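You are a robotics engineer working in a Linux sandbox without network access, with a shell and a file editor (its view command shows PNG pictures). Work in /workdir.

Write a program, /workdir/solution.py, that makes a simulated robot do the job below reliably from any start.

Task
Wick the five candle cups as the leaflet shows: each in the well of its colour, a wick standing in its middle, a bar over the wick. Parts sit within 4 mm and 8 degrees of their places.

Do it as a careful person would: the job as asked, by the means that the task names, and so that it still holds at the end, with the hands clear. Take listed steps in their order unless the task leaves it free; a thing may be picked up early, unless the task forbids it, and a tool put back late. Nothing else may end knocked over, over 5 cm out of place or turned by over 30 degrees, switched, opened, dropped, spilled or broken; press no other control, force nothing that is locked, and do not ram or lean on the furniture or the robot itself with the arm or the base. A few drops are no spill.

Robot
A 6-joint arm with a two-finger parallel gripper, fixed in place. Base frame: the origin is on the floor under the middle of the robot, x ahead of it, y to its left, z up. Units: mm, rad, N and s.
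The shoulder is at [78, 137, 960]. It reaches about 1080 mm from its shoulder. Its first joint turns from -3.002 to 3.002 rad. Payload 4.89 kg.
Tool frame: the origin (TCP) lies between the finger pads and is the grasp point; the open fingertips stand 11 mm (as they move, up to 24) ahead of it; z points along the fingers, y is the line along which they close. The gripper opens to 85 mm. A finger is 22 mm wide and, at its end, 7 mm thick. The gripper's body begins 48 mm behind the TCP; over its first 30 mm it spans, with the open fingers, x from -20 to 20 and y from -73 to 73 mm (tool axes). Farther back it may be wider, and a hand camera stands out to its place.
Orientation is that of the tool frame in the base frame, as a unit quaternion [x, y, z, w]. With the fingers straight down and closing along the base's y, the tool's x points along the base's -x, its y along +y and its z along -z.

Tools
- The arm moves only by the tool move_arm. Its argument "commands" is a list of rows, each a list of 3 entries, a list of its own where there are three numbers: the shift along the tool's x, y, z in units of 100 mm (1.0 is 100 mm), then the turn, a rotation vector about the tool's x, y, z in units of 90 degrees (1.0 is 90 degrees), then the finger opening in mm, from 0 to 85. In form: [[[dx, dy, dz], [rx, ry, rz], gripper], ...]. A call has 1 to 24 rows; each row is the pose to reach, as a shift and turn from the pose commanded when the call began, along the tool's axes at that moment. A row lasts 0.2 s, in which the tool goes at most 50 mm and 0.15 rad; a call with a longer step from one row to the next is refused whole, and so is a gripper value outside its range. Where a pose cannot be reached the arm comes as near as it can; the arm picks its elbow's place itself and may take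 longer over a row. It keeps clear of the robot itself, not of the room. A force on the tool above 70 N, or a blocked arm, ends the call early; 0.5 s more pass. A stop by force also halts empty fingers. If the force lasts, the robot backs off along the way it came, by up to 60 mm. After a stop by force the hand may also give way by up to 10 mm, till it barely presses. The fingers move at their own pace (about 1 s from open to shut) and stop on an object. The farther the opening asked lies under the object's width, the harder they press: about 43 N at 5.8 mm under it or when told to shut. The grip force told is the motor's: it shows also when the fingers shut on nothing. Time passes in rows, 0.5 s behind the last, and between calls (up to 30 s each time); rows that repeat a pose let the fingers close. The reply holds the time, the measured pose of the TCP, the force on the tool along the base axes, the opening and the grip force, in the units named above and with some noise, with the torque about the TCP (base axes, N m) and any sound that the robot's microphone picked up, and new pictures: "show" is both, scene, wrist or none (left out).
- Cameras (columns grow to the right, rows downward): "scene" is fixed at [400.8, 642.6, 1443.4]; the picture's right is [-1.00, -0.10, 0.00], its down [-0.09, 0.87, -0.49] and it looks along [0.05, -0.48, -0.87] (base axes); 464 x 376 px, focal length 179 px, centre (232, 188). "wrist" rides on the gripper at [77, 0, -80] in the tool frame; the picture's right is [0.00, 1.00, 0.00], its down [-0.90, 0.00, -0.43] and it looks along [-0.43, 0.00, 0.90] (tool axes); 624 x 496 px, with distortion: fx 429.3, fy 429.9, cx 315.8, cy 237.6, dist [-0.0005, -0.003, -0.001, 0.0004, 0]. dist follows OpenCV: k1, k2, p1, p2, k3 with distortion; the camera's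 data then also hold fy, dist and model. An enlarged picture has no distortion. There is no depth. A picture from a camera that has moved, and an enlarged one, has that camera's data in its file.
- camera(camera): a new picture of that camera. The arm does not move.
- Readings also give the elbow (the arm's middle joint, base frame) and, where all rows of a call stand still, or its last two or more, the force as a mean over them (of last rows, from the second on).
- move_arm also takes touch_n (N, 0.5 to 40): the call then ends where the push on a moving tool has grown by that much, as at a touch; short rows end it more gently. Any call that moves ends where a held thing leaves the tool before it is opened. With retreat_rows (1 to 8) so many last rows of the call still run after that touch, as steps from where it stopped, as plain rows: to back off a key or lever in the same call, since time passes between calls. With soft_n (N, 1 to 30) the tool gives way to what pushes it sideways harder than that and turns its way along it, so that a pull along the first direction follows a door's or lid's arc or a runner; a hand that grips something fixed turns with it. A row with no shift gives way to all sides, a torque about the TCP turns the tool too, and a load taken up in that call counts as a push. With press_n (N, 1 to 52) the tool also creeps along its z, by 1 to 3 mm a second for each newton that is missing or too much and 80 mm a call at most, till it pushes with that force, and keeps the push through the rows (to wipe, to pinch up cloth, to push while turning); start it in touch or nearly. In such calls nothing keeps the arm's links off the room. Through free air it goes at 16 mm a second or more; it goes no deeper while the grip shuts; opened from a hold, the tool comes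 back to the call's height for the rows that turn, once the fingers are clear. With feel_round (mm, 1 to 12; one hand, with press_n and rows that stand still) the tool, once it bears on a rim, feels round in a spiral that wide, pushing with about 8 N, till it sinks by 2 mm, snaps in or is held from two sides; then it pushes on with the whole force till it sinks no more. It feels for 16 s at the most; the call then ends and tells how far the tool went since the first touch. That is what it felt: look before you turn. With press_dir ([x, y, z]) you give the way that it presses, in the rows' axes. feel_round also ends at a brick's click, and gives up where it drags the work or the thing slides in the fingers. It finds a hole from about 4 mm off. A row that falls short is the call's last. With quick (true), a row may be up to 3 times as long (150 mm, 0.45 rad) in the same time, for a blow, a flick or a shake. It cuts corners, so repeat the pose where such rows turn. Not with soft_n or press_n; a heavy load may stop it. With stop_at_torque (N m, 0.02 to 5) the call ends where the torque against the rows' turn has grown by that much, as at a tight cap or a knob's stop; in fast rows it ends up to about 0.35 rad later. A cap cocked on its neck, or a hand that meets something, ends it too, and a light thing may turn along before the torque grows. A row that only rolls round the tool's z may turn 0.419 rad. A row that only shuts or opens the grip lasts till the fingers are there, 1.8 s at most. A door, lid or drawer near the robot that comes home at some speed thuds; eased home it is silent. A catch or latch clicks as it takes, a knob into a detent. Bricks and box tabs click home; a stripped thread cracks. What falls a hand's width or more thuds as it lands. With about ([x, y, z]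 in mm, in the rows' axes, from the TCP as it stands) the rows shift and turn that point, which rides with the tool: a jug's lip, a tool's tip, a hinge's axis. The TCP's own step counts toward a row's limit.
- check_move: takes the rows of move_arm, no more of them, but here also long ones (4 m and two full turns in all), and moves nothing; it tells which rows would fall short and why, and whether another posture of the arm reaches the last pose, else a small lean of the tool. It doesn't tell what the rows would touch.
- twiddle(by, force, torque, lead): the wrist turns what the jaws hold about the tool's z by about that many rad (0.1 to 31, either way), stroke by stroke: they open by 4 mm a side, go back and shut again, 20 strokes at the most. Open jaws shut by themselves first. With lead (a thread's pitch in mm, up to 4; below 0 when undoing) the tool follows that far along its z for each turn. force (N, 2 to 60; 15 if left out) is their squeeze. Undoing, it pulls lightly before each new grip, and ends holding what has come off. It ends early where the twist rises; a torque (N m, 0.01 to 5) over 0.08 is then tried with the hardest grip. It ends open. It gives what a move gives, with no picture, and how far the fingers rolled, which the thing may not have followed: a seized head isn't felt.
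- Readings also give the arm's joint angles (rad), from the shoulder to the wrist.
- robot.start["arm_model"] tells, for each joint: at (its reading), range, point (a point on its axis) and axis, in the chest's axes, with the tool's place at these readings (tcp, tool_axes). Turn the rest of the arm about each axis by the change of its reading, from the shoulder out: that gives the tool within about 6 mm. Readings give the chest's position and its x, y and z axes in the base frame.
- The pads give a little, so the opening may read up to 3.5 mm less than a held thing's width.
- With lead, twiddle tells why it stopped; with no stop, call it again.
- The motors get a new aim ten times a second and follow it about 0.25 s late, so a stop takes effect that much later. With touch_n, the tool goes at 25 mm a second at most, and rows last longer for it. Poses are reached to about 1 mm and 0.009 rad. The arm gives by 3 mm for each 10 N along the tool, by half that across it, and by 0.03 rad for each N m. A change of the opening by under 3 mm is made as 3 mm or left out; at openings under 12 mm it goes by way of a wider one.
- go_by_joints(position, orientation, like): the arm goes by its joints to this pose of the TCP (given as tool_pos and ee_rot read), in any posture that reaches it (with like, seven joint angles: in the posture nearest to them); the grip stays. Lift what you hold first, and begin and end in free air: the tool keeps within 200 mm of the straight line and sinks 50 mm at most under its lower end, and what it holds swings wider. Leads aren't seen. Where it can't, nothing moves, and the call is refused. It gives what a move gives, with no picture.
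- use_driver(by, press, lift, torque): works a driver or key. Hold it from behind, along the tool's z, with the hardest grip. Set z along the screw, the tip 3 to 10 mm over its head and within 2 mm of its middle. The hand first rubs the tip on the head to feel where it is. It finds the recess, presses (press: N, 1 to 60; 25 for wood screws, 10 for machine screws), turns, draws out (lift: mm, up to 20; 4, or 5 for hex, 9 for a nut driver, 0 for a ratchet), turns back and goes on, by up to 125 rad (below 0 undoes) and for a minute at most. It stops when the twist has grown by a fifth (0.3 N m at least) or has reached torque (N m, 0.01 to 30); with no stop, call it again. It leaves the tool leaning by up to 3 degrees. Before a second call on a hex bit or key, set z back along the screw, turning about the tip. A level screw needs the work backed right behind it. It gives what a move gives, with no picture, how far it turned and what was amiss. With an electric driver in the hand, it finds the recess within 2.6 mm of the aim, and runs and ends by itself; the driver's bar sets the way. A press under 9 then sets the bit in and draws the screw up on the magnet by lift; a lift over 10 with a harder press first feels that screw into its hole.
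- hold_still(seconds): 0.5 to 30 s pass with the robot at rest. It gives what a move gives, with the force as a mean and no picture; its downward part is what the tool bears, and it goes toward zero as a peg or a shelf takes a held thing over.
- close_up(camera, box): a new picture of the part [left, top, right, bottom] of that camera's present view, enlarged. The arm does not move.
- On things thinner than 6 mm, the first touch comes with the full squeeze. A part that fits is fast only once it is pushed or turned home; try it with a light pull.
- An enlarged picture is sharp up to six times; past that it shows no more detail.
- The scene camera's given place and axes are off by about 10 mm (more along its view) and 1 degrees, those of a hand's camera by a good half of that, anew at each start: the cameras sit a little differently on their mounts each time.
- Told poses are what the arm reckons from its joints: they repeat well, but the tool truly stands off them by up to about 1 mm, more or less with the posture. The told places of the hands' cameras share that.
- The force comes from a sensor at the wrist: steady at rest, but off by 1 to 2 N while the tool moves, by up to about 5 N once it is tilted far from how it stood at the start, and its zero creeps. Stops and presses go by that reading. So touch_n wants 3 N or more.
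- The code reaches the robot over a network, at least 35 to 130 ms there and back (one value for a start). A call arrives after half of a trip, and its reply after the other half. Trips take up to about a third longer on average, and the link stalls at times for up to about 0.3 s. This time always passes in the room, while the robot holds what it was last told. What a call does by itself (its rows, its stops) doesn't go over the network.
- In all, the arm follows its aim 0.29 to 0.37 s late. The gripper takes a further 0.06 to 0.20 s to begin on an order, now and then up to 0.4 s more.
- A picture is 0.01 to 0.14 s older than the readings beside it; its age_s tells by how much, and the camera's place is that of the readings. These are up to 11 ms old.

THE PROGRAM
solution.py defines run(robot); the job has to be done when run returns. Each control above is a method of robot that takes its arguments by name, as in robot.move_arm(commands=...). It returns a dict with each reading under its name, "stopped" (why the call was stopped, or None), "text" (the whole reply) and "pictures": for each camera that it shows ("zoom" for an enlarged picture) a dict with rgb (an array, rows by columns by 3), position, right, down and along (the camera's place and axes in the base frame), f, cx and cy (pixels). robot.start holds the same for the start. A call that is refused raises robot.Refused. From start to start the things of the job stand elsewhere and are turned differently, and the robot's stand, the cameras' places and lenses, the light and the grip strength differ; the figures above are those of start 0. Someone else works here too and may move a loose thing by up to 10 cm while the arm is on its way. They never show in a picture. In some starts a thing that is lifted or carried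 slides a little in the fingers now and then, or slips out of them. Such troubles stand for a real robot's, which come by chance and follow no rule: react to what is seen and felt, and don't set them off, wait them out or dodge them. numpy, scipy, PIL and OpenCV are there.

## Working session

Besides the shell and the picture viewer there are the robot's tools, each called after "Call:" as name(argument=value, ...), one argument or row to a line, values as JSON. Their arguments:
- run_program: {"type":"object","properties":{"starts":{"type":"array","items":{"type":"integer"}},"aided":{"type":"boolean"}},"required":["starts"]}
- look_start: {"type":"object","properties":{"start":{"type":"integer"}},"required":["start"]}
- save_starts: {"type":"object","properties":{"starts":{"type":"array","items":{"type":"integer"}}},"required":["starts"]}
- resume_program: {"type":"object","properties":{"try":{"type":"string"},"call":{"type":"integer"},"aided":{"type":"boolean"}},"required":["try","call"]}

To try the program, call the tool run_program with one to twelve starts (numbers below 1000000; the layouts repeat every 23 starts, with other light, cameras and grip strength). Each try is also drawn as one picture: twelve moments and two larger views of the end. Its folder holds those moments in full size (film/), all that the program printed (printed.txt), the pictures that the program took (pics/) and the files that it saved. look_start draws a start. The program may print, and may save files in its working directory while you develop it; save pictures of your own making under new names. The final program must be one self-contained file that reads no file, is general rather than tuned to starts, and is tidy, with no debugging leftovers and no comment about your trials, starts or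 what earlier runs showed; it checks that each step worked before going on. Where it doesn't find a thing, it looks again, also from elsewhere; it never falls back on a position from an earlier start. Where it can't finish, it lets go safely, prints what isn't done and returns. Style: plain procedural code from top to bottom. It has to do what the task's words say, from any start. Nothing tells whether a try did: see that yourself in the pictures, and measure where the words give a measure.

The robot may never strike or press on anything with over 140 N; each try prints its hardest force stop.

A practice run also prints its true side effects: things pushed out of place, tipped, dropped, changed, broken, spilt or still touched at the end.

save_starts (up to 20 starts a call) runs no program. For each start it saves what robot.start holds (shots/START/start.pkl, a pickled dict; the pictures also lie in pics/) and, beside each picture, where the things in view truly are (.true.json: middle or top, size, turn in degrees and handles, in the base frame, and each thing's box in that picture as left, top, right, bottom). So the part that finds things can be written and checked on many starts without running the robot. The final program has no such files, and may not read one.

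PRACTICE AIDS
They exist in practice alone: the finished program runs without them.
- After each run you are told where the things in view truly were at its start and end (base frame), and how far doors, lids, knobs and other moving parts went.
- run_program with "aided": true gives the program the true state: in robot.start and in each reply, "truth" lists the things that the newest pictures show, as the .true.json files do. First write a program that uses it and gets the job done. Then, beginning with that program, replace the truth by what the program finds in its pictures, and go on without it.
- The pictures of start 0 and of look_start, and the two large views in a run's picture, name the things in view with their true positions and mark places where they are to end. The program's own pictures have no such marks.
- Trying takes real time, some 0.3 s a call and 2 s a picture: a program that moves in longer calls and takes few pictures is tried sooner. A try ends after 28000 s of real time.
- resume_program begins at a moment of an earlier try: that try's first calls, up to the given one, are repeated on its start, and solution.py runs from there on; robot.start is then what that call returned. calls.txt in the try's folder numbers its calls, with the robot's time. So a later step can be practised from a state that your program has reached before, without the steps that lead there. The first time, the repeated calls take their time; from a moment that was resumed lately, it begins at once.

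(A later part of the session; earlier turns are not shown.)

```bash
cd /workdir && cat src/c_find.py src/f_look.py
```

```text
# ---------------------------------------------------------------- finding the parts

MAP_STEP = 1.5
ACCEPT = {"cup": 0.45, "wick": 0.5, "bar": 0.5}


def ground_map(world):
    """A grid of points on the ground, over the board and the table around it."""
    x, y = np.meshgrid(span(570, MAP_STEP), np.arange(-390, 280, MAP_STEP))
    points = carry(world.board, np.dstack([x, y, 0 * x]))
    points[..., 2] = ground(world, points)
    return points


def open_ground(world, points):
    """Which points of a map are taken up neither by the surroundings nor by a known part."""
    bodies = surroundings(world) + [solid(part.pose, (0, 0, 45), 26) for part in world.parts if part.kind == "cup"]
    return np.all([gap_to(body, points) > body.margin for body in bodies], axis=0)


def map_of(views, points, layer):
    """The mean of layer(view, pixels) over the views that show each point of a grid."""
    total, count = 0, 0
    for view in views:
        pixels = project(view, points)
        free = sample(view.free, pixels, cv2.INTER_NEAREST)[..., None]
        total, count = total + np.atleast_3d(layer(view, pixels)) * free, count + free
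    return np.float32(total / np.maximum(count, 1.3))


def peaks(values, count, least, spacing):
    rows, columns = np.nonzero((values >= cv2.dilate(values, np.ones((spacing, spacing)))) & (values > least))
    order = np.argsort(-values[rows, columns])[:count]
    return list(zip(rows[order], columns[order]))


def stroke(degrees, length, along=0.0, across=0.0):
    """A filter that averages a map over a line at this heading and offset."""
    kernel = np.zeros((55, 55), np.float32)
    points = carry(turn(Z, degrees), grid(along + span(length / 2, 0.5), [across], [0]))
    columns, rows = np.int32(np.round(27 + points[:, :2] / MAP_STEP)).T
    np.add.at(kernel, (rows, columns), 1 / len(points))
    return kernel


def has_colour(rgb, label):
    """Where a picture has a label's colour; yellow is judged strictly, to tell it from wood."""
    (hue, saturation), (tint, vivid) = hue_and_saturation(rgb), hue_and_saturation(label)
    leeway, share = (6, 0.8) if 30 < tint < 70 else (20, 0.6)
    return (hue_gap(hue, tint) < leeway) & (saturation > share * vivid)


def cup_colour(world, views, pose):
    """The number of the well whose label has the colour of the cup at this pose, or None."""
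    votes = np.zeros(len(world.colours))
    for view in views:
        edges = outline("cup", carry(inv(pose), view.camera[:3, 3]))
        points = carry(pose, edges[np.hypot(edges[:, 0], edges[:, 1]) > 25, :3] * (0.93, 0.93, 0.97))
        seen = sample(view.rgb, project(view, points))[in_sight(view, points) & unscreened(view, points)]
        if len(seen):
            votes += [has_colour(seen, label).mean() / len(views) for label in world.colours]
    return int(np.argmax(votes)) if votes.max() > 0.2 else None


def mouth_up(world, views, pose, colour):
    """The cup's pose, turned over if its coloured base shows where its mouth should be."""
    vote = 0
    for view in views:
        eye = carry(inv(pose), view.camera[:3, 3])
        end = carry(pose, ring(np.sign(eye[2]) * 27.5 * Z, 9, 12)[:, :3])
        if abs(unit(eye)[2]) > 0.3 and (in_sight(view, end) & unscreened(view, end)).all():
            vote += unit(eye)[2] * (0.5 - has_colour(sample(view.rgb, project(view, end)), world.colours[colour]).mean())
    return pose if vote >= 0 else pose @ turn(Y, 180)


def cup_seeds(world, views):
    seeds = [part.pose[:3, 3] for part in world.parts if part.kind == "cup"]
    known = len(seeds)
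    for view, label in itertools.product(views, world.colours):
        mask = np.uint8(has_colour(view.rgb, label)) & view.free
        mask = cv2.morphologyEx(mask, cv2.MORPH_CLOSE, np.ones((5, 5), np.uint8))
        for contour in cv2.findContours(mask, cv2.RETR_EXTERNAL, cv2.CHAIN_APPROX_SIMPLE)[0]:
            centre, sides, _ = cv2.minAreaRect(contour)
            spot = on_level(view, [centre], world.board[2, 3] + 33)[0]
            scale = (spot - view.camera[:3, 3]) @ view.camera[:3, 2] / view.lens[0, 0]
            local = carry(inv(world.board), spot)
            if (40 < min(sides) * scale and max(sides) * scale < 125 and abs(local[0]) < 570
                    and -390 < local[1] < 260 and all(norm(spot - seed) > 14 for seed in seeds)):
                seeds.append(spot)
    for seed in seeds[known:]:
        place = shift(seed[0], seed[1], ground(world, seed) + 27)
        guesses = ([place, shift(0, 0, -WELL_DEPTH) @ place]
                   + [shift(0, 0, -3) @ place @ turn(Z, yaw) @ turn(Y, 17) for yaw in range(0, 360, 45)]
                   + [place @ turn(Z, yaw) @ turn(Y, 90) for yaw in range(0, 180, 15)])
        yield guesses, grid(span(15, 3), span(15, 3), [-7, 0, 7])


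def wick_seeds(world, views):
    for view in views:
        light = view.rgb.min(axis=2)
        ridge = cv2.morphologyEx(light, cv2.MORPH_TOPHAT, np.ones((11, 11)))
        view.ridge = cv2.dilate(np.minimum(ridge / (0.3 * light + 10), 1), np.ones((2, 2)))
    points = ground_map(world)
    free = open_ground(world, points)
    levels = [map_of(views, points + height * Z, lambda view, pixels: sample(view.ridge, pixels))[..., 0]
              for height in (5, 15, 30, 45, 60, 75)]
    for spot in peaks((np.mean(levels[1:], axis=0) + np.min(levels[1:], axis=0)) * free, 12, 0.6, 9):
        yield [shift(*(points[spot] + 40 * Z))], grid(span(4, 1), span(4, 1), [0])
    yaws = np.arange(0, 180, 4)
    lines = np.array([cv2.filter2D(levels[0], -1, stroke(yaw, 70)) for yaw in yaws])
    for spot in peaks((lines.max(0) - np.median(lines, axis=0)) * free, 10, 0.3, 21):
        way = turn(Z, yaws[np.argmax(lines[:, spot[0], spot[1]])] + heading(world.board[:3, 0]))
        place = shift(*(points[spot] + 6 * Z)) @ way
        yield ([place @ turn(Z, yaw) @ turn(Y, tilt) for yaw in (0, 180) for tilt in (96, 89)],
               grid(span(15, 1.5), span(3, 1), [-3, 0, 3]) @ way[:3, :3].T)
    for cup in [part for part in world.parts if part.kind == "cup"]:
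        foot = cup.pose @ shift(0, 0, CUP_FLOOR - 27.5)
        yield ([foot @ shift(0, 0, 40)] + [foot @ turn(Z, yaw) @ turn(Y, tilt) @ shift(0, 0, 40 + tilt / 6)
                                           for yaw in range(0, 360, 30) for tilt in (8, 18, 28)],
               grid(span(10, 2), span(10, 2), [0]))


def bar_seeds(world, views):
    def edges_and_greyness(view, pixels):
        flat = sample(view.rgb, pixels)
        gx, gy = cv2.Sobel(flat, -1, 1, 0) / 8, cv2.Sobel(flat, -1, 0, 1) / 8
        xx, xy, yy = (gx * gx).sum(2), (gx * gy).sum(2), (gy * gy).sum(2)
        grey = flat.min(2) > 0.66 * flat.max(2)
        return np.dstack([(xx - yy) / (xx + yy + 30), 2 * xy / (xx + yy + 30), grey])

    points, yaws, best = ground_map(world), np.arange(0, 180, 7.5), 0
    for height in (11, 18):
        cosine, sine, grey = cv2.split(map_of(views, points + height * Z, edges_and_greyness))
        marks = []
        for yaw in yaws:
            across = cosine * np.cos(np.radians(2 * yaw)) + sine * np.sin(np.radians(2 * yaw))
            sides = [cv2.filter2D(np.maximum(-across, 0), -1, stroke(yaw, 60, across=y)) for y in (7, -7)]
            ends = cv2.filter2D(np.maximum(across, 0), -1,
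                                stroke(yaw + 90, 10, across=32.5) + stroke(yaw + 90, 10, across=-32.5))
            inside = cv2.filter2D(grey, -1, stroke(yaw, 60))
            marks.append((np.minimum(*sides) + 0.3 * ends) * inside ** 2)
        best = np.maximum(best, np.float32(marks))
    for spot in peaks(best.max(0) * open_ground(world, points), 22, 0.25, 11):
        way = turn(Z, yaws[np.argmax(best[:, spot[0], spot[1]])] + heading(world.board[:3, 0]))
        place = shift(*(points[spot] + 8 * Z)) @ way
        yield ([place @ turn(Y, pitch) @ turn(X, roll) for pitch in (0, 11, -11)
                for roll in (0, 28, -28, 90, -90, 180)],
               grid(span(6, 2), span(6, 2), span(7.5, 2.5)) @ way[:3, :3].T)
    for cup in [part for part in world.parts if part.kind == "cup"]:
        yield ([cup.pose @ shift(0, 0, 30) @ turn(Z, yaw) for yaw in range(0, 180, 10)],
               grid(span(21, 3), span(21, 3), [0, 3]))


def body_points(kind, pose):
    """Points that lie well inside a part's material."""
    if kind == "cup":
        return carry(pose, np.vstack([ring(height * Z, 24, 12)[:, :3] for height in (-10, 10, 25)]))
    return carry(pose, grid([0], [0], span(36, 4)) if kind == "wick" else grid(span(30, 5), [-4, 4], [3]))


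def in_a_cup(world, kind, pose):
    return kind == "wick" and any(part.kind == "cup" and distance(part.pose, pose) < 33 for part in world.parts)


def is_covered(world, part):
    """Whether a wick has a bar over it, or a cup has a wick or a bar."""
    return any(KINDS.index(other.kind) > KINDS.index(part.kind) and level_distance(other.pose, part.pose) < 20
               and other.pose[2, 3] > part.pose[2, 3] - 10 for other in world.parts)


def is_possible(world, kind, pose):
    """Whether a part could be at this pose: on something, but not inside anything."""
    points = body_points(kind, pose)
    gaps = np.min([gap_to(body, points) for body in obstacles(world)], axis=0)
    heights = points[:, 2] - ground(world, points)
    if in_a_cup(world, kind, pose):
        return True
    sunk = np.mean((gaps < -0.5) | (heights < -0.5))
    return sunk < 0.15 and min(gaps.min(), heights.min()) < (22 if kind == "cup" else 13)


def settled(world, kind, pose):
    """The pose of a cup or wick that stands flat on the ground, put exactly there."""
    height = ground(world, pose[:3, 3]) + HALF_HEIGHT[kind]
    if kind == "bar" or abs(pose[2, 3] - height) > 2.5 or angle(pose[:3, 2], Z) > 2.5 or in_a_cup(world, kind, pose):
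        return pose
    return shift(*pose[:2, 3], height) @ turn(Z, heading(pose[:3, 0]))


def looks_pale(views, kind, pose):
    colour = colour_at(views, body_points(kind, pose))
    return colour.min() > 0.6 * colour.max()


def views_of(views, point, count=5):
    """The nearest views that show a point."""
    showing = [view for view in views if in_sight(view, point[None])[0]]
    return sorted(showing, key=lambda view: norm(view.camera[:3, 3] - point))[:count]


def forget(world, *parts):
    world.parts = [other for other in world.parts if not any(other is part for part in parts)]


def add_parts(world, views, kind):
    """Add the parts of this kind that two of the views show and that aren't known yet."""
    found, bodies = [], obstacles(world)
    for guesses, offsets in {"cup": cup_seeds, "wick": wick_seeds, "bar": bar_seeds}[kind](world, views):
        near = screened(views_of(views, guesses[0][:3, 3]), bodies, guesses[0][:3, 3])
        if len(near) < 2:
            continue
        pose, mark = best_fit(near, kind, guesses, offsets, 2 if kind == "cup" else 1.2, tries=4, least=2)
        colour = cup_colour(world, near, pose) if kind == "cup" else None
        if colour is not None:
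            pose = fit(near, kind, mouth_up(world, near, pose, colour))
            mark = score(near, kind, pose, least=2)
        if mark > ACCEPT[kind] and (colour is not None if kind == "cup" else looks_pale(near, kind, pose)):
            found.append(Record(kind=kind, pose=settled(world, kind, pose), mark=mark, colour=colour, failures=0))
    for part in sorted(found, key=lambda part: -part.mark):
        same = [other for other in world.parts if other.kind == kind]
        twins = [other for other in same if kind == "cup" and other.colour == part.colour]
        wanted = not twins and len(same) < len(WELLS)
        if ((wanted or part.mark > 0.68) and all(distance(part.pose, other.pose) > 13 for other in same)
                and not any(twin is other for twin in twins for other in found)
                and is_possible(world, kind, part.pose)):
            forget(world, *twins)
            world.parts.append(part)

# ---------------------------------------------------------------- looking around

# Places on the board to look at (x, y), each with the hand's yaw and pitch.
SURVEY = [(-290, -20, 150, 0), (-280, -60, 100, 20), (-130, -150, 125, 10), (-30, -100, 75, 20),
          (180, -190, 110, 10), (260, -150, 60, 10), (300, 40, 40, 0), (330, 80, 85, 0), (300, -10, 125, 0)]
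WIDER_SURVEY = [(420, 100, 60, 0), (450, -40, 100, 0), (430, -150, 40, 0), (300, -280, 70, 10), (150, -280, 30, 10),
                (0, -280, 100, 10), (-150, -260, 60, 10), (-320, -220, 130, 10), (-400, -60, 120, 0),
                (-360, 100, 100, 0), (-280, 90, 135, 0), (-100, 20, 60, 0), (120, 0, 110, 0), (260, 120, 70, 0)]
JIG_VIEWS = [(-70, 100, 130, 0), (70, 100, 125, 0), (70, 100, 50, 0), (-70, 100, 55, 0)]


def hide_held(world, view):
    """Mark the pixels that the held part covers."""
    if world.held and world.held.kind != "wick":
        pixels = project(view, carry(view.tool @ world.in_hand, EDGES[world.held.kind][:, :3]))
        cover = cv2.fillConvexPoly(np.zeros_like(view.free), cv2.convexHull(np.int32(pixels)), 1)
        view.free = view.free & (1 - cv2.dilate(cover, np.ones((7, 7), np.uint8)))


def look(world, places, away=350, height=10):
    """Views of places on the board; the hand leans out where it couldn't reach otherwise."""
    views = []
    if not world.held:
        world.opening = 85
    for x, y, yaw, pitch in places:
        target = shift(*carry(world.board, (x, y, height)))
        for leaning in range(pitch, -45, -10):
            tool = target @ pointing_down(yaw, leaning) @ shift(*-(CAMERA_PLACE + away * CAMERA_AXES[:, 2]))
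            if (reach_left(world, tool) > 20 and abs(roll_of(world, tool)) < ROLL_LIMIT
                    and crowding(world, surroundings(world), tool, 85) < np.inf):
                try:
                    views.append(travel(world, aloft(world, tool), picture=True))
                    hide_held(world, views[-1])
                except Trouble as trouble:
                    print(f"Leaving out a view: {trouble}")
                    back_off(world)
                break
    return views


def refit(world, views, kind, pose, *ignored, reach=4, least=1):
    """A part's pose in these views, close to the one expected, and its score."""
    views = screened(views, obstacles(world, *ignored), pose[:3, 3])
    guesses = [pose] + [pose @ turn(X, roll) for roll in (10, -10) if kind == "bar"]
    offsets = grid(span(reach, 1), span(reach, 1), [0] if len(views) == 1 else [-2, 0, 2])
    slack = (3, 3, 0.2 if len(views) == 1 else 3, 0.1, 0.1, 0.1)
    pose, mark = best_fit(views, kind, guesses, offsets, 1.5, least=least, slack=slack)
    return settled(world, kind, pose), mark


def tipped(wick, degrees, yaw=0):
    """A wick's pose, tipped about its tab toward this heading in its own frame."""
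    return wick @ shift(0, 0, -40) @ turn(Z, yaw) @ turn(Y, degrees) @ turn(Z, -yaw) @ shift(0, 0, 40)


def refit_in_cup(world, views, cup, *ignored):
    """The pose and the score of a wick in a cup at this pose: upright, unless a leaning one fits better."""
    upright = shift(*cup[:3, 3] + (CUP_FLOOR + 12.5) * Z)
    views, offsets = screened(views, obstacles(world, *ignored), upright[:3, 3]), grid(span(2, 1), span(2, 1), [0])
    standing = best_fit(views, "wick", [upright], offsets, 1.5, slack=(1, 1, 0.05, 0.003, 0.003, 0.003))
    guesses = [shift(0, 0, tilt / 6) @ tipped(upright, tilt, yaw)
               for tilt in (3, 6, 9) for yaw in range(0, 360, 30)]
    leaning = best_fit(views, "wick", guesses, offsets, 1.5, tries=6, slack=(2, 2, 0.1, 0.05, 0.05, 0.05))
    log('     in cup: standing %.2f leaning %.2f tilt %.0f' % (standing[1], leaning[1], angle(leaning[0][:3, 2], Z))) #D
    return leaning if leaning[1] > standing[1] + 0.1 else standing


def update_jig(world, views):
    """Follow the jig if it has been moved."""
    views = screened(views_of(views, world.jig[:3, 3]), obstacles(world)[1:], world.jig[:3, 3], 200)
    if len(views) < 2 or score(views, "jig", world.jig, least=2) > 0.4:
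        return
    guesses = [world.jig @ turn(Z, yaw) for yaw in span(20, 2)]
    pose, mark = best_fit(views, "jig", guesses, grid(span(110, 5), span(110, 5), [0]), 3, least=2, slack=FLAT)
    if mark > 0.45:
        world.jig = pose


def take_stock(world, views):
    """Bring the list of parts up to date with these views; a wick under a bar doesn't show well in them."""
    update_jig(world, views)
    for kind in KINDS:
        for part in [part for part in world.parts if part.kind == kind]:
            near = views_of(views, part.pose[:3, 3])
            hidden = screened(near, obstacles(world, part), part.pose[:3, 3])
            if kind == "wick" and is_covered(world, part):
                continue
            if sum(agreement(view, kind, part.pose) is not None for view in hidden) >= 2:
                pose, mark = refit(world, near, kind, part.pose, part, least=2)
                log('stock', kind, part.pose[:3, 3], '->', pose[:3, 3], 'tilt %.1f mark %.2f' % (angle(pose[:3, 2], Z), mark), quiet=mark > 0.6 and distance(pose, part.pose) < 1.5) #D
                part.pose, part.mark = pose, mark
                if mark < ACCEPT[kind]:
                    forget(world, part)
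        if sum(part.kind == kind for part in world.parts + [world.held] if part) < len(WELLS):
            add_parts(world, views, kind)
    dbg_stock(world, views) #D


def look_around(world, point):
    """Take stock of what lies around a point, from three sides."""
    x, y, _ = carry(inv(world.board), point)
    outward = heading(point - world.shoulder)
    take_stock(world, look(world, [(x, y, outward + yaw, pitch) for yaw, pitch in ((-40, 0), (0, 10), (40, 0))]))


def find_workplace(world):
    """Find the jig and the board, and how the camera sits on the hand; gives the views taken."""
    world.opening = 85
    for x, y in ((170, 480), (400, 420), (-60, 480), (170, 600), (170, 330)):
        tool = shift(*world.shoulder + (x, y, 150)) @ pointing_down(90, 5)
        first = move_freely(world, swing(world, world.tool, tool), picture=True)
        jig = spot_jig(first)
        if jig is None:
            continue
        world.jig, world.board = jig, facing_robot(jig) @ shift(0, -100, -JIG_SIZE[2])
        views = [first] + look(world, [(0, 60, 30, 0), (0, 60, 150, 0)])
        world.mount, world.jig = calibrate(views, jig)
        if score(views, "jig", world.jig) < 0.5:
            world.mount = np.eye(4)
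            continue
        world.board = find_board(views, world.jig)
        views += look(world, SURVEY)
        world.mount, world.jig = calibrate(views, world.jig)
        world.board = find_board(views, world.jig)
        world.colours = label_colours(views, world.jig)
        log('jig', world.jig[:3, 3], heading(world.jig[:3, 0]), 'board', world.board[:3, 3], heading(world.board[:3, 0]), 'mount', world.mount[:3, 3]) #D
        return views
    return None
```

```bash
cd /workdir && cat src/g_job.py src/z_debug.py
```

```text
# ---------------------------------------------------------------- taking and setting down

# How far over its seat a part is held for the look before it goes in, and how far over it begins to go in.
LOOK_HEIGHT = {"cup": 58, "wick": 66, "bar": 52}
ENTRY_HEIGHT = {"cup": WELL_DEPTH, "wick": 48, "bar": CUP_FLOOR + 25}
MOST_FAILURES = 7


def aside(world, tool, way):
    """The pose, shifted level along the fingers' closing line: toward the robot, or below 0 away from it."""
    side = unit(tool[:3, 1] * (1, 1, 0))
    return shift(*side * way * np.copysign(1, side @ (world.shoulder - tool[:3, 3]))) @ tool


def pick(world, part, well):
    """Take a part, with a hold that suits its way to the well; gives the well, or None if none does."""
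    for _ in range(3):
        plan = plan_pick(world, part, well)
        if plan is None:
            raise Trouble(f"no way to hold a {part.kind}")
        log('pick', part.kind, part.pose[:3, 3], 'tilt %d -> well' % angle(part.pose[:3, 2], Z), well, plan.well, 'cost %d grip %d/%d lean %d' % (plan.cost, plan.hold.width, plan.hold.opening, lean(plan.tool))) #D
        world.opening = plan.hold.opening
        rise = extent(part.kind, part.pose)[1] + 16 - underside(world, plan.tool)
        if part.kind == "bar" and part.pose[2, 3] > world.jig[2, 3] + 30:
            rise += 25
        view = travel(world, backed_off(plan.tool, rise), picture=True)
        pose, mark = refit(world, [view], part.kind, part.pose, part)
        dbg(world, 'pick', view, part.kind, pose, mark, part.pose) #D
        if mark < ACCEPT[part.kind]:
            raise Trouble(f"a {part.kind} isn't where it was")
        change = twist_of(inv(part.pose) @ pose)
        tool, part.pose = pose @ inv(part.pose) @ plan.tool, pose
        if norm(change[:3]) < 2.5 and norm(change[3:]) < 0.1:
            break
    missed = feel_down(world, [backed_off(tool, rise - 6), tool], 4)
    if missed > 2.5:
        raise Trouble(f"the fingers met something on their way to a {part.kind}")
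    if world.reply["stopped"]:
        move(world, [shift(0, 0, 1) @ world.tool])
    set_opening(world, plan.hold.width - 7)
    log('  grip missed %.1f gap %.1f force %.0f' % (missed, world.gap, world.reply["grasp_force"]), world.reply["stopped"]) #D
    if not holds(world, plan.hold.width):
        set_opening(world, plan.hold.opening)
        raise Trouble(f"the fingers didn't close on a {part.kind}")
    forget(world, part)
    error = (inv(world.tool) @ tool)[:3, 3]
    world.held, world.hold, world.in_hand = part, plan.hold, shift(error[0], 0, error[2]) @ inv(plan.hold.pose)
    return plan.well


def find_held(world, view):
    """The held part's pose in the tool's frame, or None; it may have slid or swung between the pads."""
    kind, expected = world.held.kind, view.tool @ world.in_hand
    pivot, axes = view.tool @ shift(0, 0, fingertip(world.gap) - 7), view.tool[:3, :3].T
    pose = fit([view], kind, expected, slack=(1, 1, 0.3, 0.02, 0.02, 0.02) if kind == "wick" else LOOSE)
    mark = score([view], kind, pose) if kind == "wick" and distance(pose, expected) < 1.5 else 0
    for pitches, reach, enough, lead in (((0,), 4, 1, 0.04), (span(48, 6), 14, 0.6, 0.12)):
        if mark < enough:
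            guesses = [pivot @ turn(Y, pitch) @ inv(pivot) @ expected for pitch in pitches]
            found = best_fit([view], kind, guesses, grid(span(reach, 1), [0], span(reach, 1)) @ axes, 2,
                             slack=(2, 2, 2, 0.05, 0.05, 0.05))
            if found[1] > mark + lead:
                pose, mark = found
    dbg(world, 'hold', view, kind, pose, mark, expected) #D
    return inv(view.tool) @ pose if mark > 0.42 else None


def measure_entry(world, view, well):
    """Where the held part has to go in at a well, and where it has to end: two level shifts from its seat."""
    kind = world.held.kind
    hide_held(world, view)
    place = seat(world, kind, well)
    if kind == "cup":
        views = screened([view], obstacles(world)[1:], place[:3, 3], 200)
        jig, mark = best_fit(views, "jig", [world.jig], grid(span(4, 1), span(4, 1), [0]), 1.5, slack=FLAT)
        entry = end = carry(jig, WELLS[well])
        dbg(world, 'jig', views[0], 'jig', jig, mark, world.jig) #D
    else:
        views = screened([view], obstacles(world, seated(world, "cup", well)), place[:3, 3])
        cup, mark = best_fit(views, "cup", [seat(world, "cup", well)], grid(span(4, 1), span(4, 1), [0]), 1.5,
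                             slack=FLAT)
        dbg(world, 'target', views[0], 'cup', cup, mark, seat(world, "cup", well)) #D
        entry = end = cup[:3, 3]
    if kind == "bar":
        wick, wick_mark = refit_in_cup(world, [view], cup, seated(world, "wick", well))
        dbg(world, 'target', view, 'wick', wick, wick_mark, seated(world, "wick", well).pose) #D
        entry, mark = carry(wick, 40 * Z), min(mark, wick_mark)
    if mark < 0.35:
        raise Trouble(f"the place for the {kind} isn't as it was")
    return [shift(*(point - place[:3, 3])[:2], 0) for point in (entry, end)]


def insert(world, view, well, goal):
    """Lower the held part into its seat, and tell whether it got there.

    A wick comes down tipped and a little short, and then slides until the tab's low edge meets the wall
    of the recess in the cup's floor.
    """
    kind, hand = world.held.kind, inv(world.in_hand)
    entry, end = [offset @ goal @ shift(-1.7 if kind == "wick" else 0, 0, 0) @ hand
                  for offset in measure_entry(world, view, well)]
    above, near = [shift(0, 0, height) @ entry for height in (LOOK_HEIGHT[kind] - 4, ENTRY_HEIGHT[kind] + 10)]
    move_freely(world, [above, above, near], step=25)
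    path = [shift(0, 0, ENTRY_HEIGHT[kind] - 8) @ entry, shift(0, 0, -3) @ end]
    missed = feel_down(world, path, 8 if kind == "cup" else 3) - 3
    log('  put missed %.1f' % missed, 'off', (world.tool[:3, 3] - path[-1][:3, 3])[:2], 'force', world.reply['force'], short(world.reply["stopped"])) #D
    if missed > (5 if kind == "wick" else 2.5):
        move_freely(world, [shift(0, 0, LOOK_HEIGHT[kind] - missed) @ world.tool], step=20)
        return False
    if kind == "wick":
        home = shift(*3.7 * goal[:2, 0], missed) @ end
        move(world, [home, home], step=1.5, touch_n=4)
        log('  slid off', (world.tool[:3, 3] - home[:3, 3]), 'force', world.reply['force'], short(world.reply["stopped"])) #D
    return True


def check_seat(world, part, well):
    """Rise and tell whether the part sits rightly, from one side and if in doubt from the other too.

    A bar has to have its wick through it; a wick that doesn't show there is no longer counted on.
    """
    above, views = backed_off(aloft(world, world.tool), 12), []
    path, wick = [backed_off(world.tool, 8), above, above], seated(world, "wick", well)
    for way in (35, -35):
        views.append(move_freely(world, path + [aside(world, above, way)], step=30, picture=True))
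        path, place, threaded = [], seat(world, part.kind, well), True
        if part.kind == "wick":
            part.pose, mark = refit_in_cup(world, views, seat(world, "cup", well), part)
        else:
            part.pose, mark = refit(world, views, part.kind, place, part)
        dbg(world, 'left', views[-1], part.kind, part.pose, mark, place) #D
        if part.kind == "bar":
            threaded = max(refit_in_cup(world, [view], seat(world, "cup", well), wick)[1] for view in views) > 0.5
        if threaded and mark > ACCEPT[part.kind] and seated(world, part.kind, well):
            return True
    if not threaded:
        forget(world, wick)
    return False


def put(world, well):
    """Set the held part into its seat at a well, or else onto the board, and see how it came to rest."""
    part, kind = world.held, world.held.kind
    for attempt in range(8):
        target, goal = plan_put(world, well if attempt < 5 else None)
        if goal is None:
            raise Trouble(f"no way to set down the {kind}")
        if kind == "wick" and target is not None:
            goal = tipped(goal, 8)
        hover = shift(0, 0, 40 if target is None else LOOK_HEIGHT[kind]) @ goal @ inv(world.in_hand)
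        view = travel(world, aside(world, hover, 32 if kind == "bar" and target is not None else 0), picture=True)
        if not holds(world, world.hold.width):
            raise Trouble(f"the {kind} has slipped out")
        thought, seen = world.in_hand, find_held(world, view)
        if seen is not None:
            world.in_hand, change = seen, twist_of(inv(thought) @ seen)
            if (norm(change[:3]) > 3.5 or norm(change[3:]) > 0.09) and attempt < 7:
                continue
        if target is None:
            feel_down(world, [shift(0, 0, -12) @ goal @ inv(world.in_hand)], 3)
            break
        if seen is None:
            well = None
        elif insert(world, view, target, goal):
            break
    part.pose = world.tool @ world.in_hand
    let_go(world)
    world.parts.append(part)
    if target is None or not check_seat(world, part, target):
        part.failures += 1
        move_freely(world, [backed_off(world.tool, 8)], step=30)
        look_around(world, part.pose[:3, 3])


# ---------------------------------------------------------------- the job

def open_wells(world, kind):
    """The wells that are ready for a part of this kind and don't have it yet, the farthest first."""
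    before = KINDS[:KINDS.index(kind)]
    wells = [well for well in range(len(WELLS))
             if not seated(world, kind, well) and all(seated(world, other, well) for other in before)]
    return sorted(wells, key=lambda well: carry(inv(world.board) @ world.jig, WELLS[well])[0])


def strays(world, kind, well):
    """The parts at a well that are in the way of one of this kind, the uppermost kind first."""
    return [part for other in KINDS[KINDS.index(kind):][::-1] for part in world.parts
            if part.kind == other and level_distance(part.pose, seat(world, "cup", well)) < 34]


def next_move(world, kind):
    """The part to take next and its well (None: out of the way), or None if there is nothing to be done.

    Parts that gave no trouble go first; among them the high-lying ones, which may rest on others.
    """
    done, choices = [seated(world, kind, well) for well in range(len(WELLS))], []
    loose = [part for part in world.parts if part.kind == kind and not any(part is other for other in done)]
    for rank, well in enumerate(open_wells(world, kind)):
        suited = [part for part in loose if kind != "cup" or part.colour == well]
        for part in strays(world, kind, well)[:1] or suited:
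            cost = part.failures + is_covered(world, part), rank, distance(part.pose, world.jig) - 10 * part.pose[2, 3]
            if part.failures < MOST_FAILURES:
                choices.append((cost, part, well if any(part is other for other in suited) else None))
    return min(choices, key=lambda choice: choice[0])[1:] if choices else None


def carry_out(world, part, well):
    """Take a part and bring it to a well or out of the way; after a trouble, look and go on."""
    for attempt in range(5):
        try:
            if not world.held:
                well = pick(world, part, well)
            ready = attempt < 3 and well in open_wells(world, part.kind) and not strays(world, part.kind, well)
            put(world, well if ready else None)
        except Trouble as trouble:
            print(f"Looking again: {trouble}")
            log('TROUBLE', world.tool[:3, 3], trouble) #D
            part.failures += 1
            place = world.tool if world.held or world.reply["stopped"] else part.pose
            back_off(world)
            look_around(world, place[:3, 3])
        if not world.held:
            return
    raise Trouble(f"the {part.kind} can't be set down")


def undone(world):
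    return [(kind, well) for kind in KINDS for well in range(len(WELLS)) if not seated(world, kind, well)]


def do_step(world, kind):
    """Give every well that is ready for it a part of this kind, and check the result."""
    searches = iter((SURVEY + JIG_VIEWS, WIDER_SURVEY, SURVEY + JIG_VIEWS))
    for _ in range(25):
        if not open_wells(world, kind):
            break
        chosen = next_move(world, kind)
        if chosen:
            carry_out(world, *chosen)
            continue
        places = next(searches, None)
        if places is None:
            break
        take_stock(world, look(world, places))
    take_stock(world, look(world, JIG_VIEWS, away=290, height=70))


def do_job(world):
    """Do the steps in their order; go back to an earlier one if its result doesn't hold."""
    rounds = dict.fromkeys(KINDS, 0)
    while True:
        due = [kind for kind in KINDS if open_wells(world, kind) and rounds[kind] < 3]
        if not due:
            return
        rounds[due[0]] += 1
        do_step(world, due[0])


def withdraw(world):
    """Set down what is still held, and raise the open hand clear of everything."""
    if world.held:
        spot = carry(world.board, free_spot(world, world.held))
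        over = aloft(world, shift(*(spot - (world.tool @ world.in_hand)[:3, 3])[:2], 0) @ world.tool)
        move(world, [aloft(world, world.tool), over])
        feel_down(world, [shift(0, 0, spot[2] - underside(world, world.tool)) @ world.tool], 3)
        let_go(world)
    move(world, [backed_off(aloft(world, world.tool), 40)], step=25)


def run(robot):
    start = robot.start
    world = Record(robot=robot, offset=np.zeros(3), mount=np.eye(4), opening=85, parts=[], held=None,
                   shoulder=np.add(start["chest position"], start["arm_model"]["point"][0]))
    take_reply(world, start)
    dbg_begin(world) #D
    views = find_workplace(world)
    if views is None:
        print("Not done: the jig wasn't found.")
        return
    take_stock(world, views)
    try:
        do_job(world)
    except (Trouble, robot.Refused) as trouble:
        print(f"Stopped: {trouble}")
    withdraw(world)
    for kind, well in undone(world):
        print(f"Not done: the {kind} at well {well + 1}.")
    dbg_end(world) #D

import pickle, time
np.set_printoptions(precision=1, suppress=True, linewidth=200)
CAP = 900
DBG = Record(world=None, n=0, file=None, calls=0)
NAMES = {'cup': 'candle cup', 'wick': 'tabbed wick', 'bar': 'centring bar', 'jig': 'pouring jig'}
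def short(s): return None if s is None else s[:40]
def log(*a, quiet=False):
    if DBG.world is None: return
    print('%4d %5.0fs' % (DBG.calls, DBG.world.reply['t']), *a, file=DBG.file, flush=True)
def dbg_begin(world):
    DBG.world = world; DBG.file = open('log.txt', 'w'); robot = world.robot
    class Counting:
        def __getattr__(self, name):
            f = getattr(robot, name)
            if name in ('start', 'Refused'): return f
            def g(*a, **k):
                DBG.calls += 1
                if world.reply['t'] > CAP: log('CAP'); raise SystemError('cap')
                r = f(*a, **k)
                if r.get('stopped') and 'as much as was asked' not in r['stopped']: log('STOP', r['stopped'], r['tool_pos'], r['finger_gap'])
                return r
            return g
    world.robot = Counting()
def truth_err(world, kind, pose):
    T = [t for t in world.reply.get('truth') or [] if t['name'] == NAMES[kind]]
    if not T: return ''
    t = min(T, key=lambda t: norm(pose[:3, 3] - t['centre']))
    return 'vs truth %s tilt %.0f/%s' % (pose[:3, 3] - t['centre'], angle(pose[:3, 2], Z), t.get('tilt'))
def picture_of(view, items):
    im = np.uint8(np.clip(view.rgb, 0, 255))[:, :, ::-1].copy(); im[view.free == 0] = im[view.free == 0] // 4 * 3
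    for kind, pose, colour in items:
        for u in drawn(view, kind, pose)[1]:
            if abs(u).max() < 2000: cv2.circle(im, tuple(np.int32(u * 16)), 12, colour, -1, cv2.LINE_AA, 4)
    return im
def keep(view):
    d = dict(vars(view)); d['rgb'] = cv2.imencode('.png', DBG.world.reply['pictures']['wrist']['rgb'])[1]; d['pic'] = {k: v for k, v in DBG.world.reply['pictures']['wrist'].items() if k != 'rgb'}; d['mount'] = DBG.world.mount; d['free'] = cv2.imencode('.png', view.free)[1]; d['spread'] = {}; d.pop('ridge', None); d.pop('tensor'); return d
def dbg(world, name, view, kind, pose, mark, before):
    ch = twist_of(inv(before) @ pose)
    log('   ', name, kind, 'mark %.2f' % mark, 'd', pose[:3, 3] - before[:3, 3], 'rot', np.degrees(ch[3:]), truth_err(world, kind, pose))
    cv2.imwrite('d%04d_%s_%s.jpg' % (DBG.calls, name, kind), picture_of(view, [(kind, pose, (0, 0, 255))]))
    pickle.dump(dict(view=keep(view), kind=kind, pose=pose, before=before, truth=world.reply.get('truth'), jig=world.jig), open('d%04d_%s_%s.pkl' % (DBG.calls, name, kind), 'wb'))
def dbg_stock(world, views):
    log('parts:', ' '.join('%s%s(%d,%d,%d t%d %.2f)' % (p.kind[0], '' if p.colour is None else p.colour, *p.pose[:3, 3], angle(p.pose[:3, 2], Z), p.mark) for p in world.parts))
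    ims = [picture_of(v, [(p.kind, p.pose, (0, 0, 255)) for p in world.parts]) for v in views]
    while len(ims) % 3: ims.append(0 * ims[0])
    cv2.imwrite('d%04d_stock.jpg' % DBG.calls, np.vstack([np.hstack(ims[k:k + 3]) for k in range(0, len(ims), 3)]))
    dbg_state(world)
def dbg_state(world):
    pickle.dump({k: v for k, v in vars(world).items() if k not in ('robot', 'reply')}, open('s%04d.pkl' % DBG.calls, 'wb'))
def dbg_end(world):
    log('END undone', undone(world), 'cpu %.0f' % time.process_time()); print('end t=%.0f' % world.reply['t'], 'undone', undone(world))
```

```bash
cd /workdir && cat src/d_motion.py src/e_plan.py
```

```text
# ---------------------------------------------------------------- the arm's reach and the room around the hand

ARM_REACH = 815
ROLL_LIMIT = 2.9
TRAVEL_HEIGHT = 88


class Trouble(Exception):
    """A step didn't go as expected."""


def wrist_joints(world, position, pointing):
    """The middles of the wrist's three joints for this place and direction of the tool."""
    third = position - 242 * pointing
    x, y, _ = third - world.shoulder
    swing = np.arctan2(y, x) - np.arcsin(min(1, 133.5 / np.hypot(x, y)))
    side = np.array([-np.sin(swing), np.cos(swing), 0])
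    second = third - 100 * unit(np.cross(pointing, side))
    return second - 133.5 * side, second, third


def reach_left(world, tool):
    return ARM_REACH - norm(wrist_joints(world, tool[:3, 3], tool[:3, 2])[0] - world.shoulder)


def roll_of(world, tool):
    """The angle of the arm's last joint at this pose."""
    _, second, third = wrist_joints(world, tool[:3, 3], tool[:3, 2])
    x, y, _ = (third - second) @ tool[:3, :3]
    return np.arctan2(y, -x)


def rolled(world, position, pointing, roll):
    """The tool's pose with this place, direction and angle of the last joint."""
    _, second, third = wrist_joints(world, position, pointing)
    y = np.cross(third - second, pointing) / 100
    return frame(np.c_[np.cross(y, pointing), y, pointing], position) @ turn(Z, np.degrees(roll))


def pointing_down(yaw, pitch=0):
    return turn(Z, yaw) @ turn(Y, 180 + pitch)


def lean(tool):
    return angle(tool[:3, 2], -Z)


def way_out(tool):
    """The steepest direction in which the hand can leave without brushing what lies between the pads."""
    return unit(Z - tool[2, 1] * tool[:3, 1])


def backed_off(tool, height):
    return shift(*way_out(tool) * height / way_out(tool)[2]) @ tool


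@lru_cache(maxsize=None)
def hand_balls(gap):
    """Balls (place in the tool's frame, radius) that make up the fingers, the body and the camera."""
    def filled(low, high, step, radius):
        points = grid(*[np.linspace(a, b, int(np.ceil((b - a) / step)) + 1) for a, b in zip(low, high)])
        return np.c_[points, np.full(len(points), radius)]

    finger = np.vstack([filled(*box, step, radius)
                        for box, step, radius in zip(finger_boxes(gap), (4, 6, 8, 11), (0, 0, 1, 3))])
    camera = filled((-16, -14, -17), (16, 14, -5), 11, 9)
    camera[:, :3] = carry(frame(CAMERA_AXES, CAMERA_PLACE), camera[:, :3])
    return np.vstack([finger, finger * (1, -1, 1, 1), camera, filled((-16, -40, -80), (16, 40, -54), 11, 6),
                      filled((30, 0, -120), (70, 0, -110), 20, 20), filled((0, 0, -200), (0, 0, -115), 20, 46),
                      filled((-50, -24, -135), (-50, 24, -95), 20, 16)])


def arm_balls(world, tool, gap):
    balls = hand_balls(round(gap))
    first, second, third = wrist_joints(world, tool[:3, 3], tool[:3, 2])
    wrist = np.vstack([third - 30 * tool[:3, 2], np.linspace(third, second, 4), np.linspace(second, first, 5)])
    return np.vstack([carry(tool, balls[:, :3]), wrist]), np.r_[balls[:, 3], np.full(len(wrist), 66)]


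def crowding(world, bodies, tool, gap):
    """A cost for how near the hand comes to these solids; infinite if it meets one or the ground."""
    points, radii = arm_balls(world, tool, gap)
    if (points[:, 2] - radii - ground(world, points)).min() < 0:
        return np.inf
    cost = 0
    for body in bodies:
        if body.margin > 10 or (gap_to(body, points[::7]) - radii[::7]).min() < 50:
            spare = (gap_to(body, points) - radii).min() - body.margin
            if spare < 0:
                return np.inf
            cost = max(cost, max(0, body.comfort - spare) ** 2 / 3)
    return cost


def underside(world, tool):
    """The level of the lowest point of the hand and of what it holds."""
    points, radii = arm_balls(world, tool, world.opening)
    level = (points[:, 2] - radii).min()
    return min(level, extent(world.held.kind, tool @ world.in_hand)[0]) if world.held else level


# ---------------------------------------------------------------- moving

def take_reply(world, reply):
    """Note the readings; with a picture, give its view. The camera's pose is the finer reading."""
    world.reply, world.gap, view = reply, reply["finger_gap"], None
    world.tool = frame(Rotation.from_quat(reply["ee_rot"]).as_matrix(), reply["tool_pos"] + world.offset)
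    if "wrist" in (reply.get("pictures") or {}):
        view = make_view(reply["pictures"]["wrist"], world.gap, world.mount)
        world.offset = view.tool[:3, 3] - reply["tool_pos"]
        world.tool = view.tool
    return view


def in_steps(start, poses, step):
    """The poses with as many more between them as the limits of a row ask for."""
    path = []
    for pose in poses:
        change = twist_of(inv(start) @ pose)
        count = int(max(norm(change[:3]) / step, norm(change[3:]) / 0.14)) + 1
        path += [start @ twist(change * (k + 1) / count) for k in range(count)]
        start = pose
    return path


def move(world, poses, step=45, picture=False, **options):
    """Go through the poses, or until a call is stopped; gives the view from the end if asked."""
    view, done = None, 0
    while done < len(poses):
        rows, last = [], world.tool
        while done < len(poses) and len(rows) < 24:
            path = in_steps(last, [poses[done]], step)
            if len(rows) + len(path) <= 24:
                done += 1
            rows += path[:24 - len(rows)]
            last = rows[-1]
        changes = [twist_of(inv(world.tool) @ pose) for pose in rows]
        commands = [[list(change[:3] / 100), list(change[3:] / (np.pi / 2)), world.opening] for change in changes]
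        show = {"show": "wrist"} if picture and done == len(poses) else {}
        view = take_reply(world, world.robot.move_arm(commands=commands, **options, **show))
        if world.reply["stopped"]:
            break
    return view


def move_freely(world, poses, step=45, picture=False):
    """Move where nothing should be met; before a picture, let the arm come to rest."""
    view = move(world, poses + poses[-1:] * (2 if picture else 0), step, picture)
    if world.reply["stopped"]:
        raise Trouble(world.reply["stopped"])
    return view


def feel_down(world, poses, force):
    """Move until something is touched, and tell by how much the last pose's height was missed."""
    move(world, poses, step=20, touch_n=force)
    return world.tool[2, 3] - poses[-1][2, 3]


def set_opening(world, opening):
    world.opening = float(np.clip(opening, 0, 85))
    move(world, [world.tool])


def holds(world, width):
    """Whether the fingers' opening tells of something this wide between them."""
    return max(width - 4.5, 1.5) < world.gap < width + 3


def let_go(world):
    world.held = None
    set_opening(world, world.hold.opening)


def aloft(world, tool):
    """The pose, raised if need be until the hand and its load pass over everything on the table."""
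    return backed_off(tool, max(0, world.jig[2, 3] + TRAVEL_HEIGHT - underside(world, tool)))


def back_off(world):
    """After a trouble: open the fingers if they have lost their load, and rise."""
    if world.held and (not holds(world, world.hold.width) or "left the tool" in (world.reply["stopped"] or "")):
        let_go(world)
    move(world, [aloft(world, world.tool)], step=25)


def swing(world, start, end):
    """Poses from one to another, with the last joint turning within its range."""
    rolls = roll_of(world, start), roll_of(world, end)
    count = int(max(distance(start, end) / 43, abs(rolls[1] - rolls[0]) / 0.125,
                    angle(start[:3, 2], end[:3, 2]) / 7)) + 1
    return [rolled(world, start[:3, 3] * (1 - k) + end[:3, 3] * k, unit(start[:3, 2] * (1 - k) + end[:3, 2] * k),
                   rolls[0] * (1 - k) + rolls[1] * k) for k in np.arange(1, count + 1) / count]


def travel(world, goal, picture=False):
    """Go up, across and down to a pose; by way of the room before the board if the direct way is barred."""
    start, end = aloft(world, world.tool), aloft(world, goal)
    middle = carry(world.board, (np.clip(carry(inv(world.board), (start + end)[:3, 3] / 2)[0], -150, 150), -120, 160))
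    hub = rolled(world, middle, -Z, (roll_of(world, start) + roll_of(world, end)) / 2)
    for stops in ([start, end], [start, hub, end]):
        path = [aloft(world, pose) for a, b in zip(stops, stops[1:]) for pose in swing(world, a, b)]
        if all(reach_left(world, pose) > 2 and crowding(world, surroundings(world), pose, world.opening) < np.inf
               for pose in path):
            break
    rise = [start, start] if distance(start, world.tool) > 5 else []
    sink = [end, goal] if distance(end, goal) > 1 else []
    return move_freely(world, rise + path + sink, picture=picture)

# ---------------------------------------------------------------- choosing how to take and set down a part

def grip(base, tip, pitch, width, cost, skew=0):
    """Holds in a part's frame: the fingertips' middle at `tip`, the hand pitched about the closing line.

    A skewed hold comes down rolled about the part's x; the closing fingers then turn the part true.
    """
    pose = base @ shift(*tip) @ pointing_down(0, pitch) @ shift(0, 0, -fingertip(width))
    return [Record(pose=pose, approach=turn(X, skew) @ pose, width=width, opening=min(width + play, 85),
                   cost=cost + extra) for play, extra in ((18, 0), (9, 6))]


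def bar_grips(pitch, sine, cosine):
    """Holds by the ends, across the width and across the thickness."""
    holds, pointing, sideways = [], -np.array([sine, 0, cosine]), np.array([-cosine, 0, sine])
    for (overlap, cost), x in itertools.product(((8.5, 4), (6.5, 10)), (0, 6, -6)):
        depth = overlap - 8 * abs(sine) - 6 * abs(cosine)
        holds += grip(turn(Z, 90), depth * pointing + x * sideways, pitch, 66, cost + abs(x))
    for x in (0, 16, -16) if abs(pitch) <= 45 else ():
        tip = np.array((x, 0, (-2.5 if pitch else -0.8) + 11 * abs(sine)))
        holds += grip(np.eye(4), tip, pitch, 16, abs(x) / 3)
        for sign in (1, -1):
            holds += grip(np.eye(4), tip - Z, pitch, 16, 15 + abs(x) / 3, skew=15 * sign)
            holds += grip(np.eye(4), tip - 2 * Z, pitch, 16, 25 + abs(x) / 3, skew=30 * sign)
            holds += grip(shift(0, 0, 2) @ turn(X, 90 * sign), tip, pitch, 8, 15 + abs(x) / 3)
    return holds


@lru_cache(maxsize=None)
def grips(kind):
    holds = []
    for pitch in (0, 15, -15, 25, -25, 35, -35, 45, -45, 60, -60, 90, -90, 120, -120, 135, -135, 150, -150, 180):
        sine, cosine = np.sin(np.radians(pitch)), np.cos(np.radians(pitch))
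        if kind == "bar":
            holds += bar_grips(pitch, sine, cosine)
        if kind == "cup":
            holds += grip(np.eye(4), (-10 * sine, 0, 3.5 * cosine), pitch, 52, 0)
        if kind == "wick" and abs(pitch) <= 35:
            holds += grip(np.eye(4), 25 * Z, pitch, 3.5, 0)
        if kind == "wick" and -90 <= pitch <= -25:
            holds += grip(np.eye(4), (4.3 - 11 * cosine, 0, -2), pitch, 3.5, 10)
    return sorted(holds, key=lambda hold: hold.cost + (lean(hold.pose) / 15) ** 2)


def turned(kind, pose):
    """The poses that look the same as this one."""
    return [pose @ turn(Z, yaw) for yaw in range(0, 360, 180 if kind == "bar" else 10)]


def easiest(world, bodies, poses, hand, hold, bound):
    """Among (cost, pose) of a part, the one that is easiest for the hand at `hand` in the part's frame."""
    options = []
    for extra, pose in poses:
        tool = pose @ hand
        cost = extra + (lean(tool) / 10) ** 2
        if cost < bound and lean(tool) < 67 and abs(tool[2, 1]) < 0.65:
            spare = min(reach_left(world, tool), reach_left(world, backed_off(tool, 125)))
            roll = roll_of(world, tool)
            if spare > 8 and abs(roll) < ROLL_LIMIT:
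                options.append((cost + max(0, 40 - spare) / 5 + 0.6 * abs(roll + 0.5), len(options), pose))
    best = bound, None
    for cost, _, pose in sorted(options):
        tight = 0
        for height, gap in ((0, hold.opening), (0, hold.width), (25, hold.opening), (55, hold.opening)):
            if cost + tight < best[0]:
                tight = max(tight, crowding(world, bodies, backed_off(pose @ hand, height), gap))
        if cost + tight < best[0]:
            best = cost + tight, pose
    return best


def seat(world, kind, well):
    """Where a part of this kind belongs at a well."""
    if kind == "cup":
        return world.jig @ shift(*WELLS[well]) @ shift(0, 0, 27.5 - WELL_DEPTH)
    cup = seat(world, "cup", well)
    return cup @ shift(0, 0, CUP_FLOOR + 12.5) if kind == "wick" else cup @ shift(0, 0, 29.5) @ turn(Z, 90)


def seated(world, kind, well):
    """The part that sits rightly at this well, or None."""
    place = seat(world, kind, well)
    for part in world.parts:
        if part.kind == kind and distance(part.pose, place) < 3.5 and angle(part.pose[:3, 2], Z) < 6:
            skew = angle(part.pose[:3, 0], place[:3, 0]) if kind == "bar" else 0
            if min(skew, 180 - skew) < 6 and (kind != "cup" or part.colour == well):
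                return part
    return None


def resting(world, kind, spot, attitude):
    """The pose of a part in this attitude a little above a spot on the board."""
    pose = world.board @ shift(*spot) @ attitude
    return shift(0, 0, world.board[2, 3] - extent(kind, pose)[0] + (4 if kind == "bar" else 1)) @ pose


def free_spot(world, part):
    """The spot on the board that is farthest from all else, where a part can be set down for a new hold."""
    spots, bodies = grid(range(-240, 121, 30), (-85, -55, -25), [0]), obstacles(world, part)
    points = carry(world.board, spots + 15 * Z)
    free = np.min([gap_to(body, points) for body in bodies], axis=0)
    return spots[np.argmax(np.minimum(free, 130) - 0.03 * norm(points - part.pose[:3, 3], axis=1))]


def destinations(world, part, well):
    """Where a part may be brought, the best first: to its seat, upright on the board, lying on the board.

    Each is given as the well (or None), the poses with their costs, and the solids around them.
    """
    kind = part.kind
    if well is not None:
        place, under = seat(world, kind, well), [seated(world, other, well) for other in KINDS[:KINDS.index(kind)]]
        rim = [solid(seat(world, "cup", well), (0, 0, 27.5), 26, wall=3.7, margin=0.3, comfort=0)] if under else []
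        yield (well, [(0, pose) for pose in turned(kind, place)],
               close_to(obstacles(world, part, *under), place[:3, 3], 380) + rim)
    spot = free_spot(world, part)
    bodies = close_to(obstacles(world, part), carry(world.board, spot), 380)
    tilts = [(0, turn(X, 0))] + {"bar": [(6, turn(X, 25)), (6, turn(X, -25))],
                                 "cup": [(12, turn(Y, 15)), (12, turn(Y, -15))], "wick": []}[kind]
    headings = (90, 270, 60, 120, 240, 300, 0, 180) if kind == "bar" else range(0, 360, 30)
    yield None, [(cost, resting(world, kind, spot, turn(Z, yaw) @ tilt))
                 for cost, tilt in tilts for yaw in headings], bodies
    over = {"bar": [turn(Z, 90) @ turn(X, 90), turn(Z, 90) @ turn(X, -90)],
            "cup": [turn(Y, 90), turn(Y, -90)], "wick": [turn(Y, 96), turn(Y, -96)]}[kind]
    yield None, [(0, resting(world, kind, spot, turn(Z, yaw) @ lying)) for lying in over for yaw in (0, 180)], bodies


def plan_pick(world, part, well):
    """The easiest hold that brings a part to a well, or else to where it is easier to take; or None."""
    here = close_to(obstacles(world, part), part.pose[:3, 3], 380)
    start = part.pose if part.kind == "bar" else about_axis(part.pose[:3, 3], part.pose[:3, 2])
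    starts = [(0, pose) for pose in turned(part.kind, start)]
    for target, goals, there in destinations(world, part, well):
        best = Record(cost=150, hold=None)
        for hold in grips(part.kind):
            put_cost, goal = easiest(world, there, goals, hold.pose, hold, best.cost - hold.cost)
            if goal is not None:
                cost, pose = easiest(world, here, starts, hold.approach, hold, best.cost - hold.cost - put_cost)
                if pose is not None:
                    best = Record(cost=hold.cost + put_cost + cost, hold=hold, tool=pose @ hold.approach,
                                  goal=goal, well=target)
        if best.hold:
            return best
    return None


def plan_put(world, well):
    """The well (or None) and the pose to bring the held part to, as it now sits in the hand."""
    for target, goals, there in destinations(world, world.held, well):
        _, goal = easiest(world, there, goals, inv(world.in_hand), world.hold, 150)
        if goal is not None:
            return target, goal
    return None, None
```

```bash
cd /workdir && cat tmp/sv.py tmp/t11.py tmp/raw.py tmp/dev.py tmp/build.py tmp/ed.py; ls runs; nproc; free -g
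```

```text
exec(open('/workdir/tmp/dev.py').read())
def log(*a,**k): pass
def pics(run): return sorted(glob.glob(run+'/pics/*_wrist.png'))[1:]
def pview(f,mount,gap=85):
    p=json.load(open(f[:-4]+'.json')); p['rgb']=cv2.imread(f)[:,:,::-1].copy(); return make_view(p,gap,mount)
def first_world(run):
    s=sorted(glob.glob(run+'/s0*.pkl'))[0]; return Record(**pickle.load(open(s,'rb'))), int(s[-8:-4])
def survey(run,n=12):
    w,call=first_world(run); return w,[pview(f,w.mount) for f in pics(run)[:n]]
exec(open('/workdir/tmp/sv.py').read())
w,vs=survey(sys.argv[1])
sheet([cv2.resize(overlay(v,[(p.kind,p.pose) for p in w.parts]),None,fx=.8,fy=.8,interpolation=cv2.INTER_AREA) for v in vs],4)
import sys; exec(open('/workdir/tmp/dev.py').read())
def load(f):
    d=pickle.load(open(f,'rb')); k=d['view']
    pic=dict(k['pic']); pic['rgb']=cv2.imdecode(k['rgb'],1)
    v=make_view(pic,k['gap'],k['mount']); v.free=cv2.imdecode(k['free'],0); v.screens=k['screens']
    d['view']=v; return d
if __name__=='__main__' and len(sys.argv)>2 and sys.argv[1].isdigit():
    fs=[f for p in sys.argv[2:] for f in sorted(glob.glob(p))]
    ims=[]
    for f in fs:
        d=load(f); im=np.uint8(np.clip(d['view'].rgb,0,255))[:,:,::-1].copy()
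        ims.append(cv2.putText(im,f[5:-4],(5,15),0,.5,(0,255,255),1))
    sheet(ims,int(sys.argv[1]))
import sys,glob,pickle,time,json
import numpy as np, cv2
for f in sorted(glob.glob('/workdir/src/[a-z]_*.py')): exec(compile(open(f).read(),f,'exec'))
np.set_printoptions(precision=1,suppress=True,linewidth=170)
def toolof(o): return frame(Rotation.from_quat(o['ee_rot']).as_matrix(),o['tool_pos'])
def vof(o,mount=np.eye(4)): return make_view(o['pictures']['wrist'],o['finger_gap'],mount)
def overlay(v,items,sc=1,crop=None):
    im=np.uint8(np.clip(v.rgb,0,255))[:,:,::-1].copy(); im[v.free==0]=im[v.free==0]//4*3
    im=cv2.resize(im,None,fx=sc,fy=sc,interpolation=cv2.INTER_CUBIC)
    for kind,pose in items:
        for u in drawn(v,kind,pose)[1]:
            if abs(u).max()<2000: cv2.circle(im,tuple(np.int32(((u+.5)*sc-.5)*16)),int(16*(1 if sc>1 else .7)),(0,0,255),-1,cv2.LINE_AA,4)
    if crop:
        c=np.int32(project(v,crop[0][:3,3])*sc); im=cv2.getRectSubPix(im,(crop[1],crop[1]),(float(c[0]),float(c[1])))
    return im
def sheet(ims,cols,out='/workdir/tmp/x1.png'):
    ims=list(ims)
    while len(ims)%cols: ims.append(np.zeros_like(ims[0]))
    cv2.imwrite(out,np.vstack([np.hstack(ims[k:k+cols]) for k in range(0,len(ims),cols)]))
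import glob,sys
final=len(sys.argv)>1
out=''
for f in sorted(glob.glob('/workdir/src/*.py')):
    if final and 'z_debug' in f: continue
    s=open(f).read()
    if final: s=''.join(l for l in s.splitlines(True) if not l.rstrip().endswith('#D'))
    out+=('\n' if out else '')+s
open('/workdir/solution.py','w').write(out)
compile(out,'solution.py','exec'); print(len(out.splitlines()),'lines')
def sub(path,*pairs):
    path='/workdir/src/'+path
    s=open(path).read()
    for a,b in pairs:
        assert a in s,(path,a)
        s=s.replace(a,b)
    open(path,'w').write(s)
002_start1
004_start0
005_start6
006_start6
007_start0
007_start1
007_start12
007_start14
007_start17
007_start20
008_start2
009_start2
009_start3
010_start1
010_start12
010_start14
010_start2
010_start20
010_start4
011_start10
011_start23
011_start26
011_start29
011_start37
011_start5
011_start7
011_start9
2
               total        used        free      shared  buff/cache   available
Mem:               3           0           3           0           0           3
Swap:              0           0           0
```

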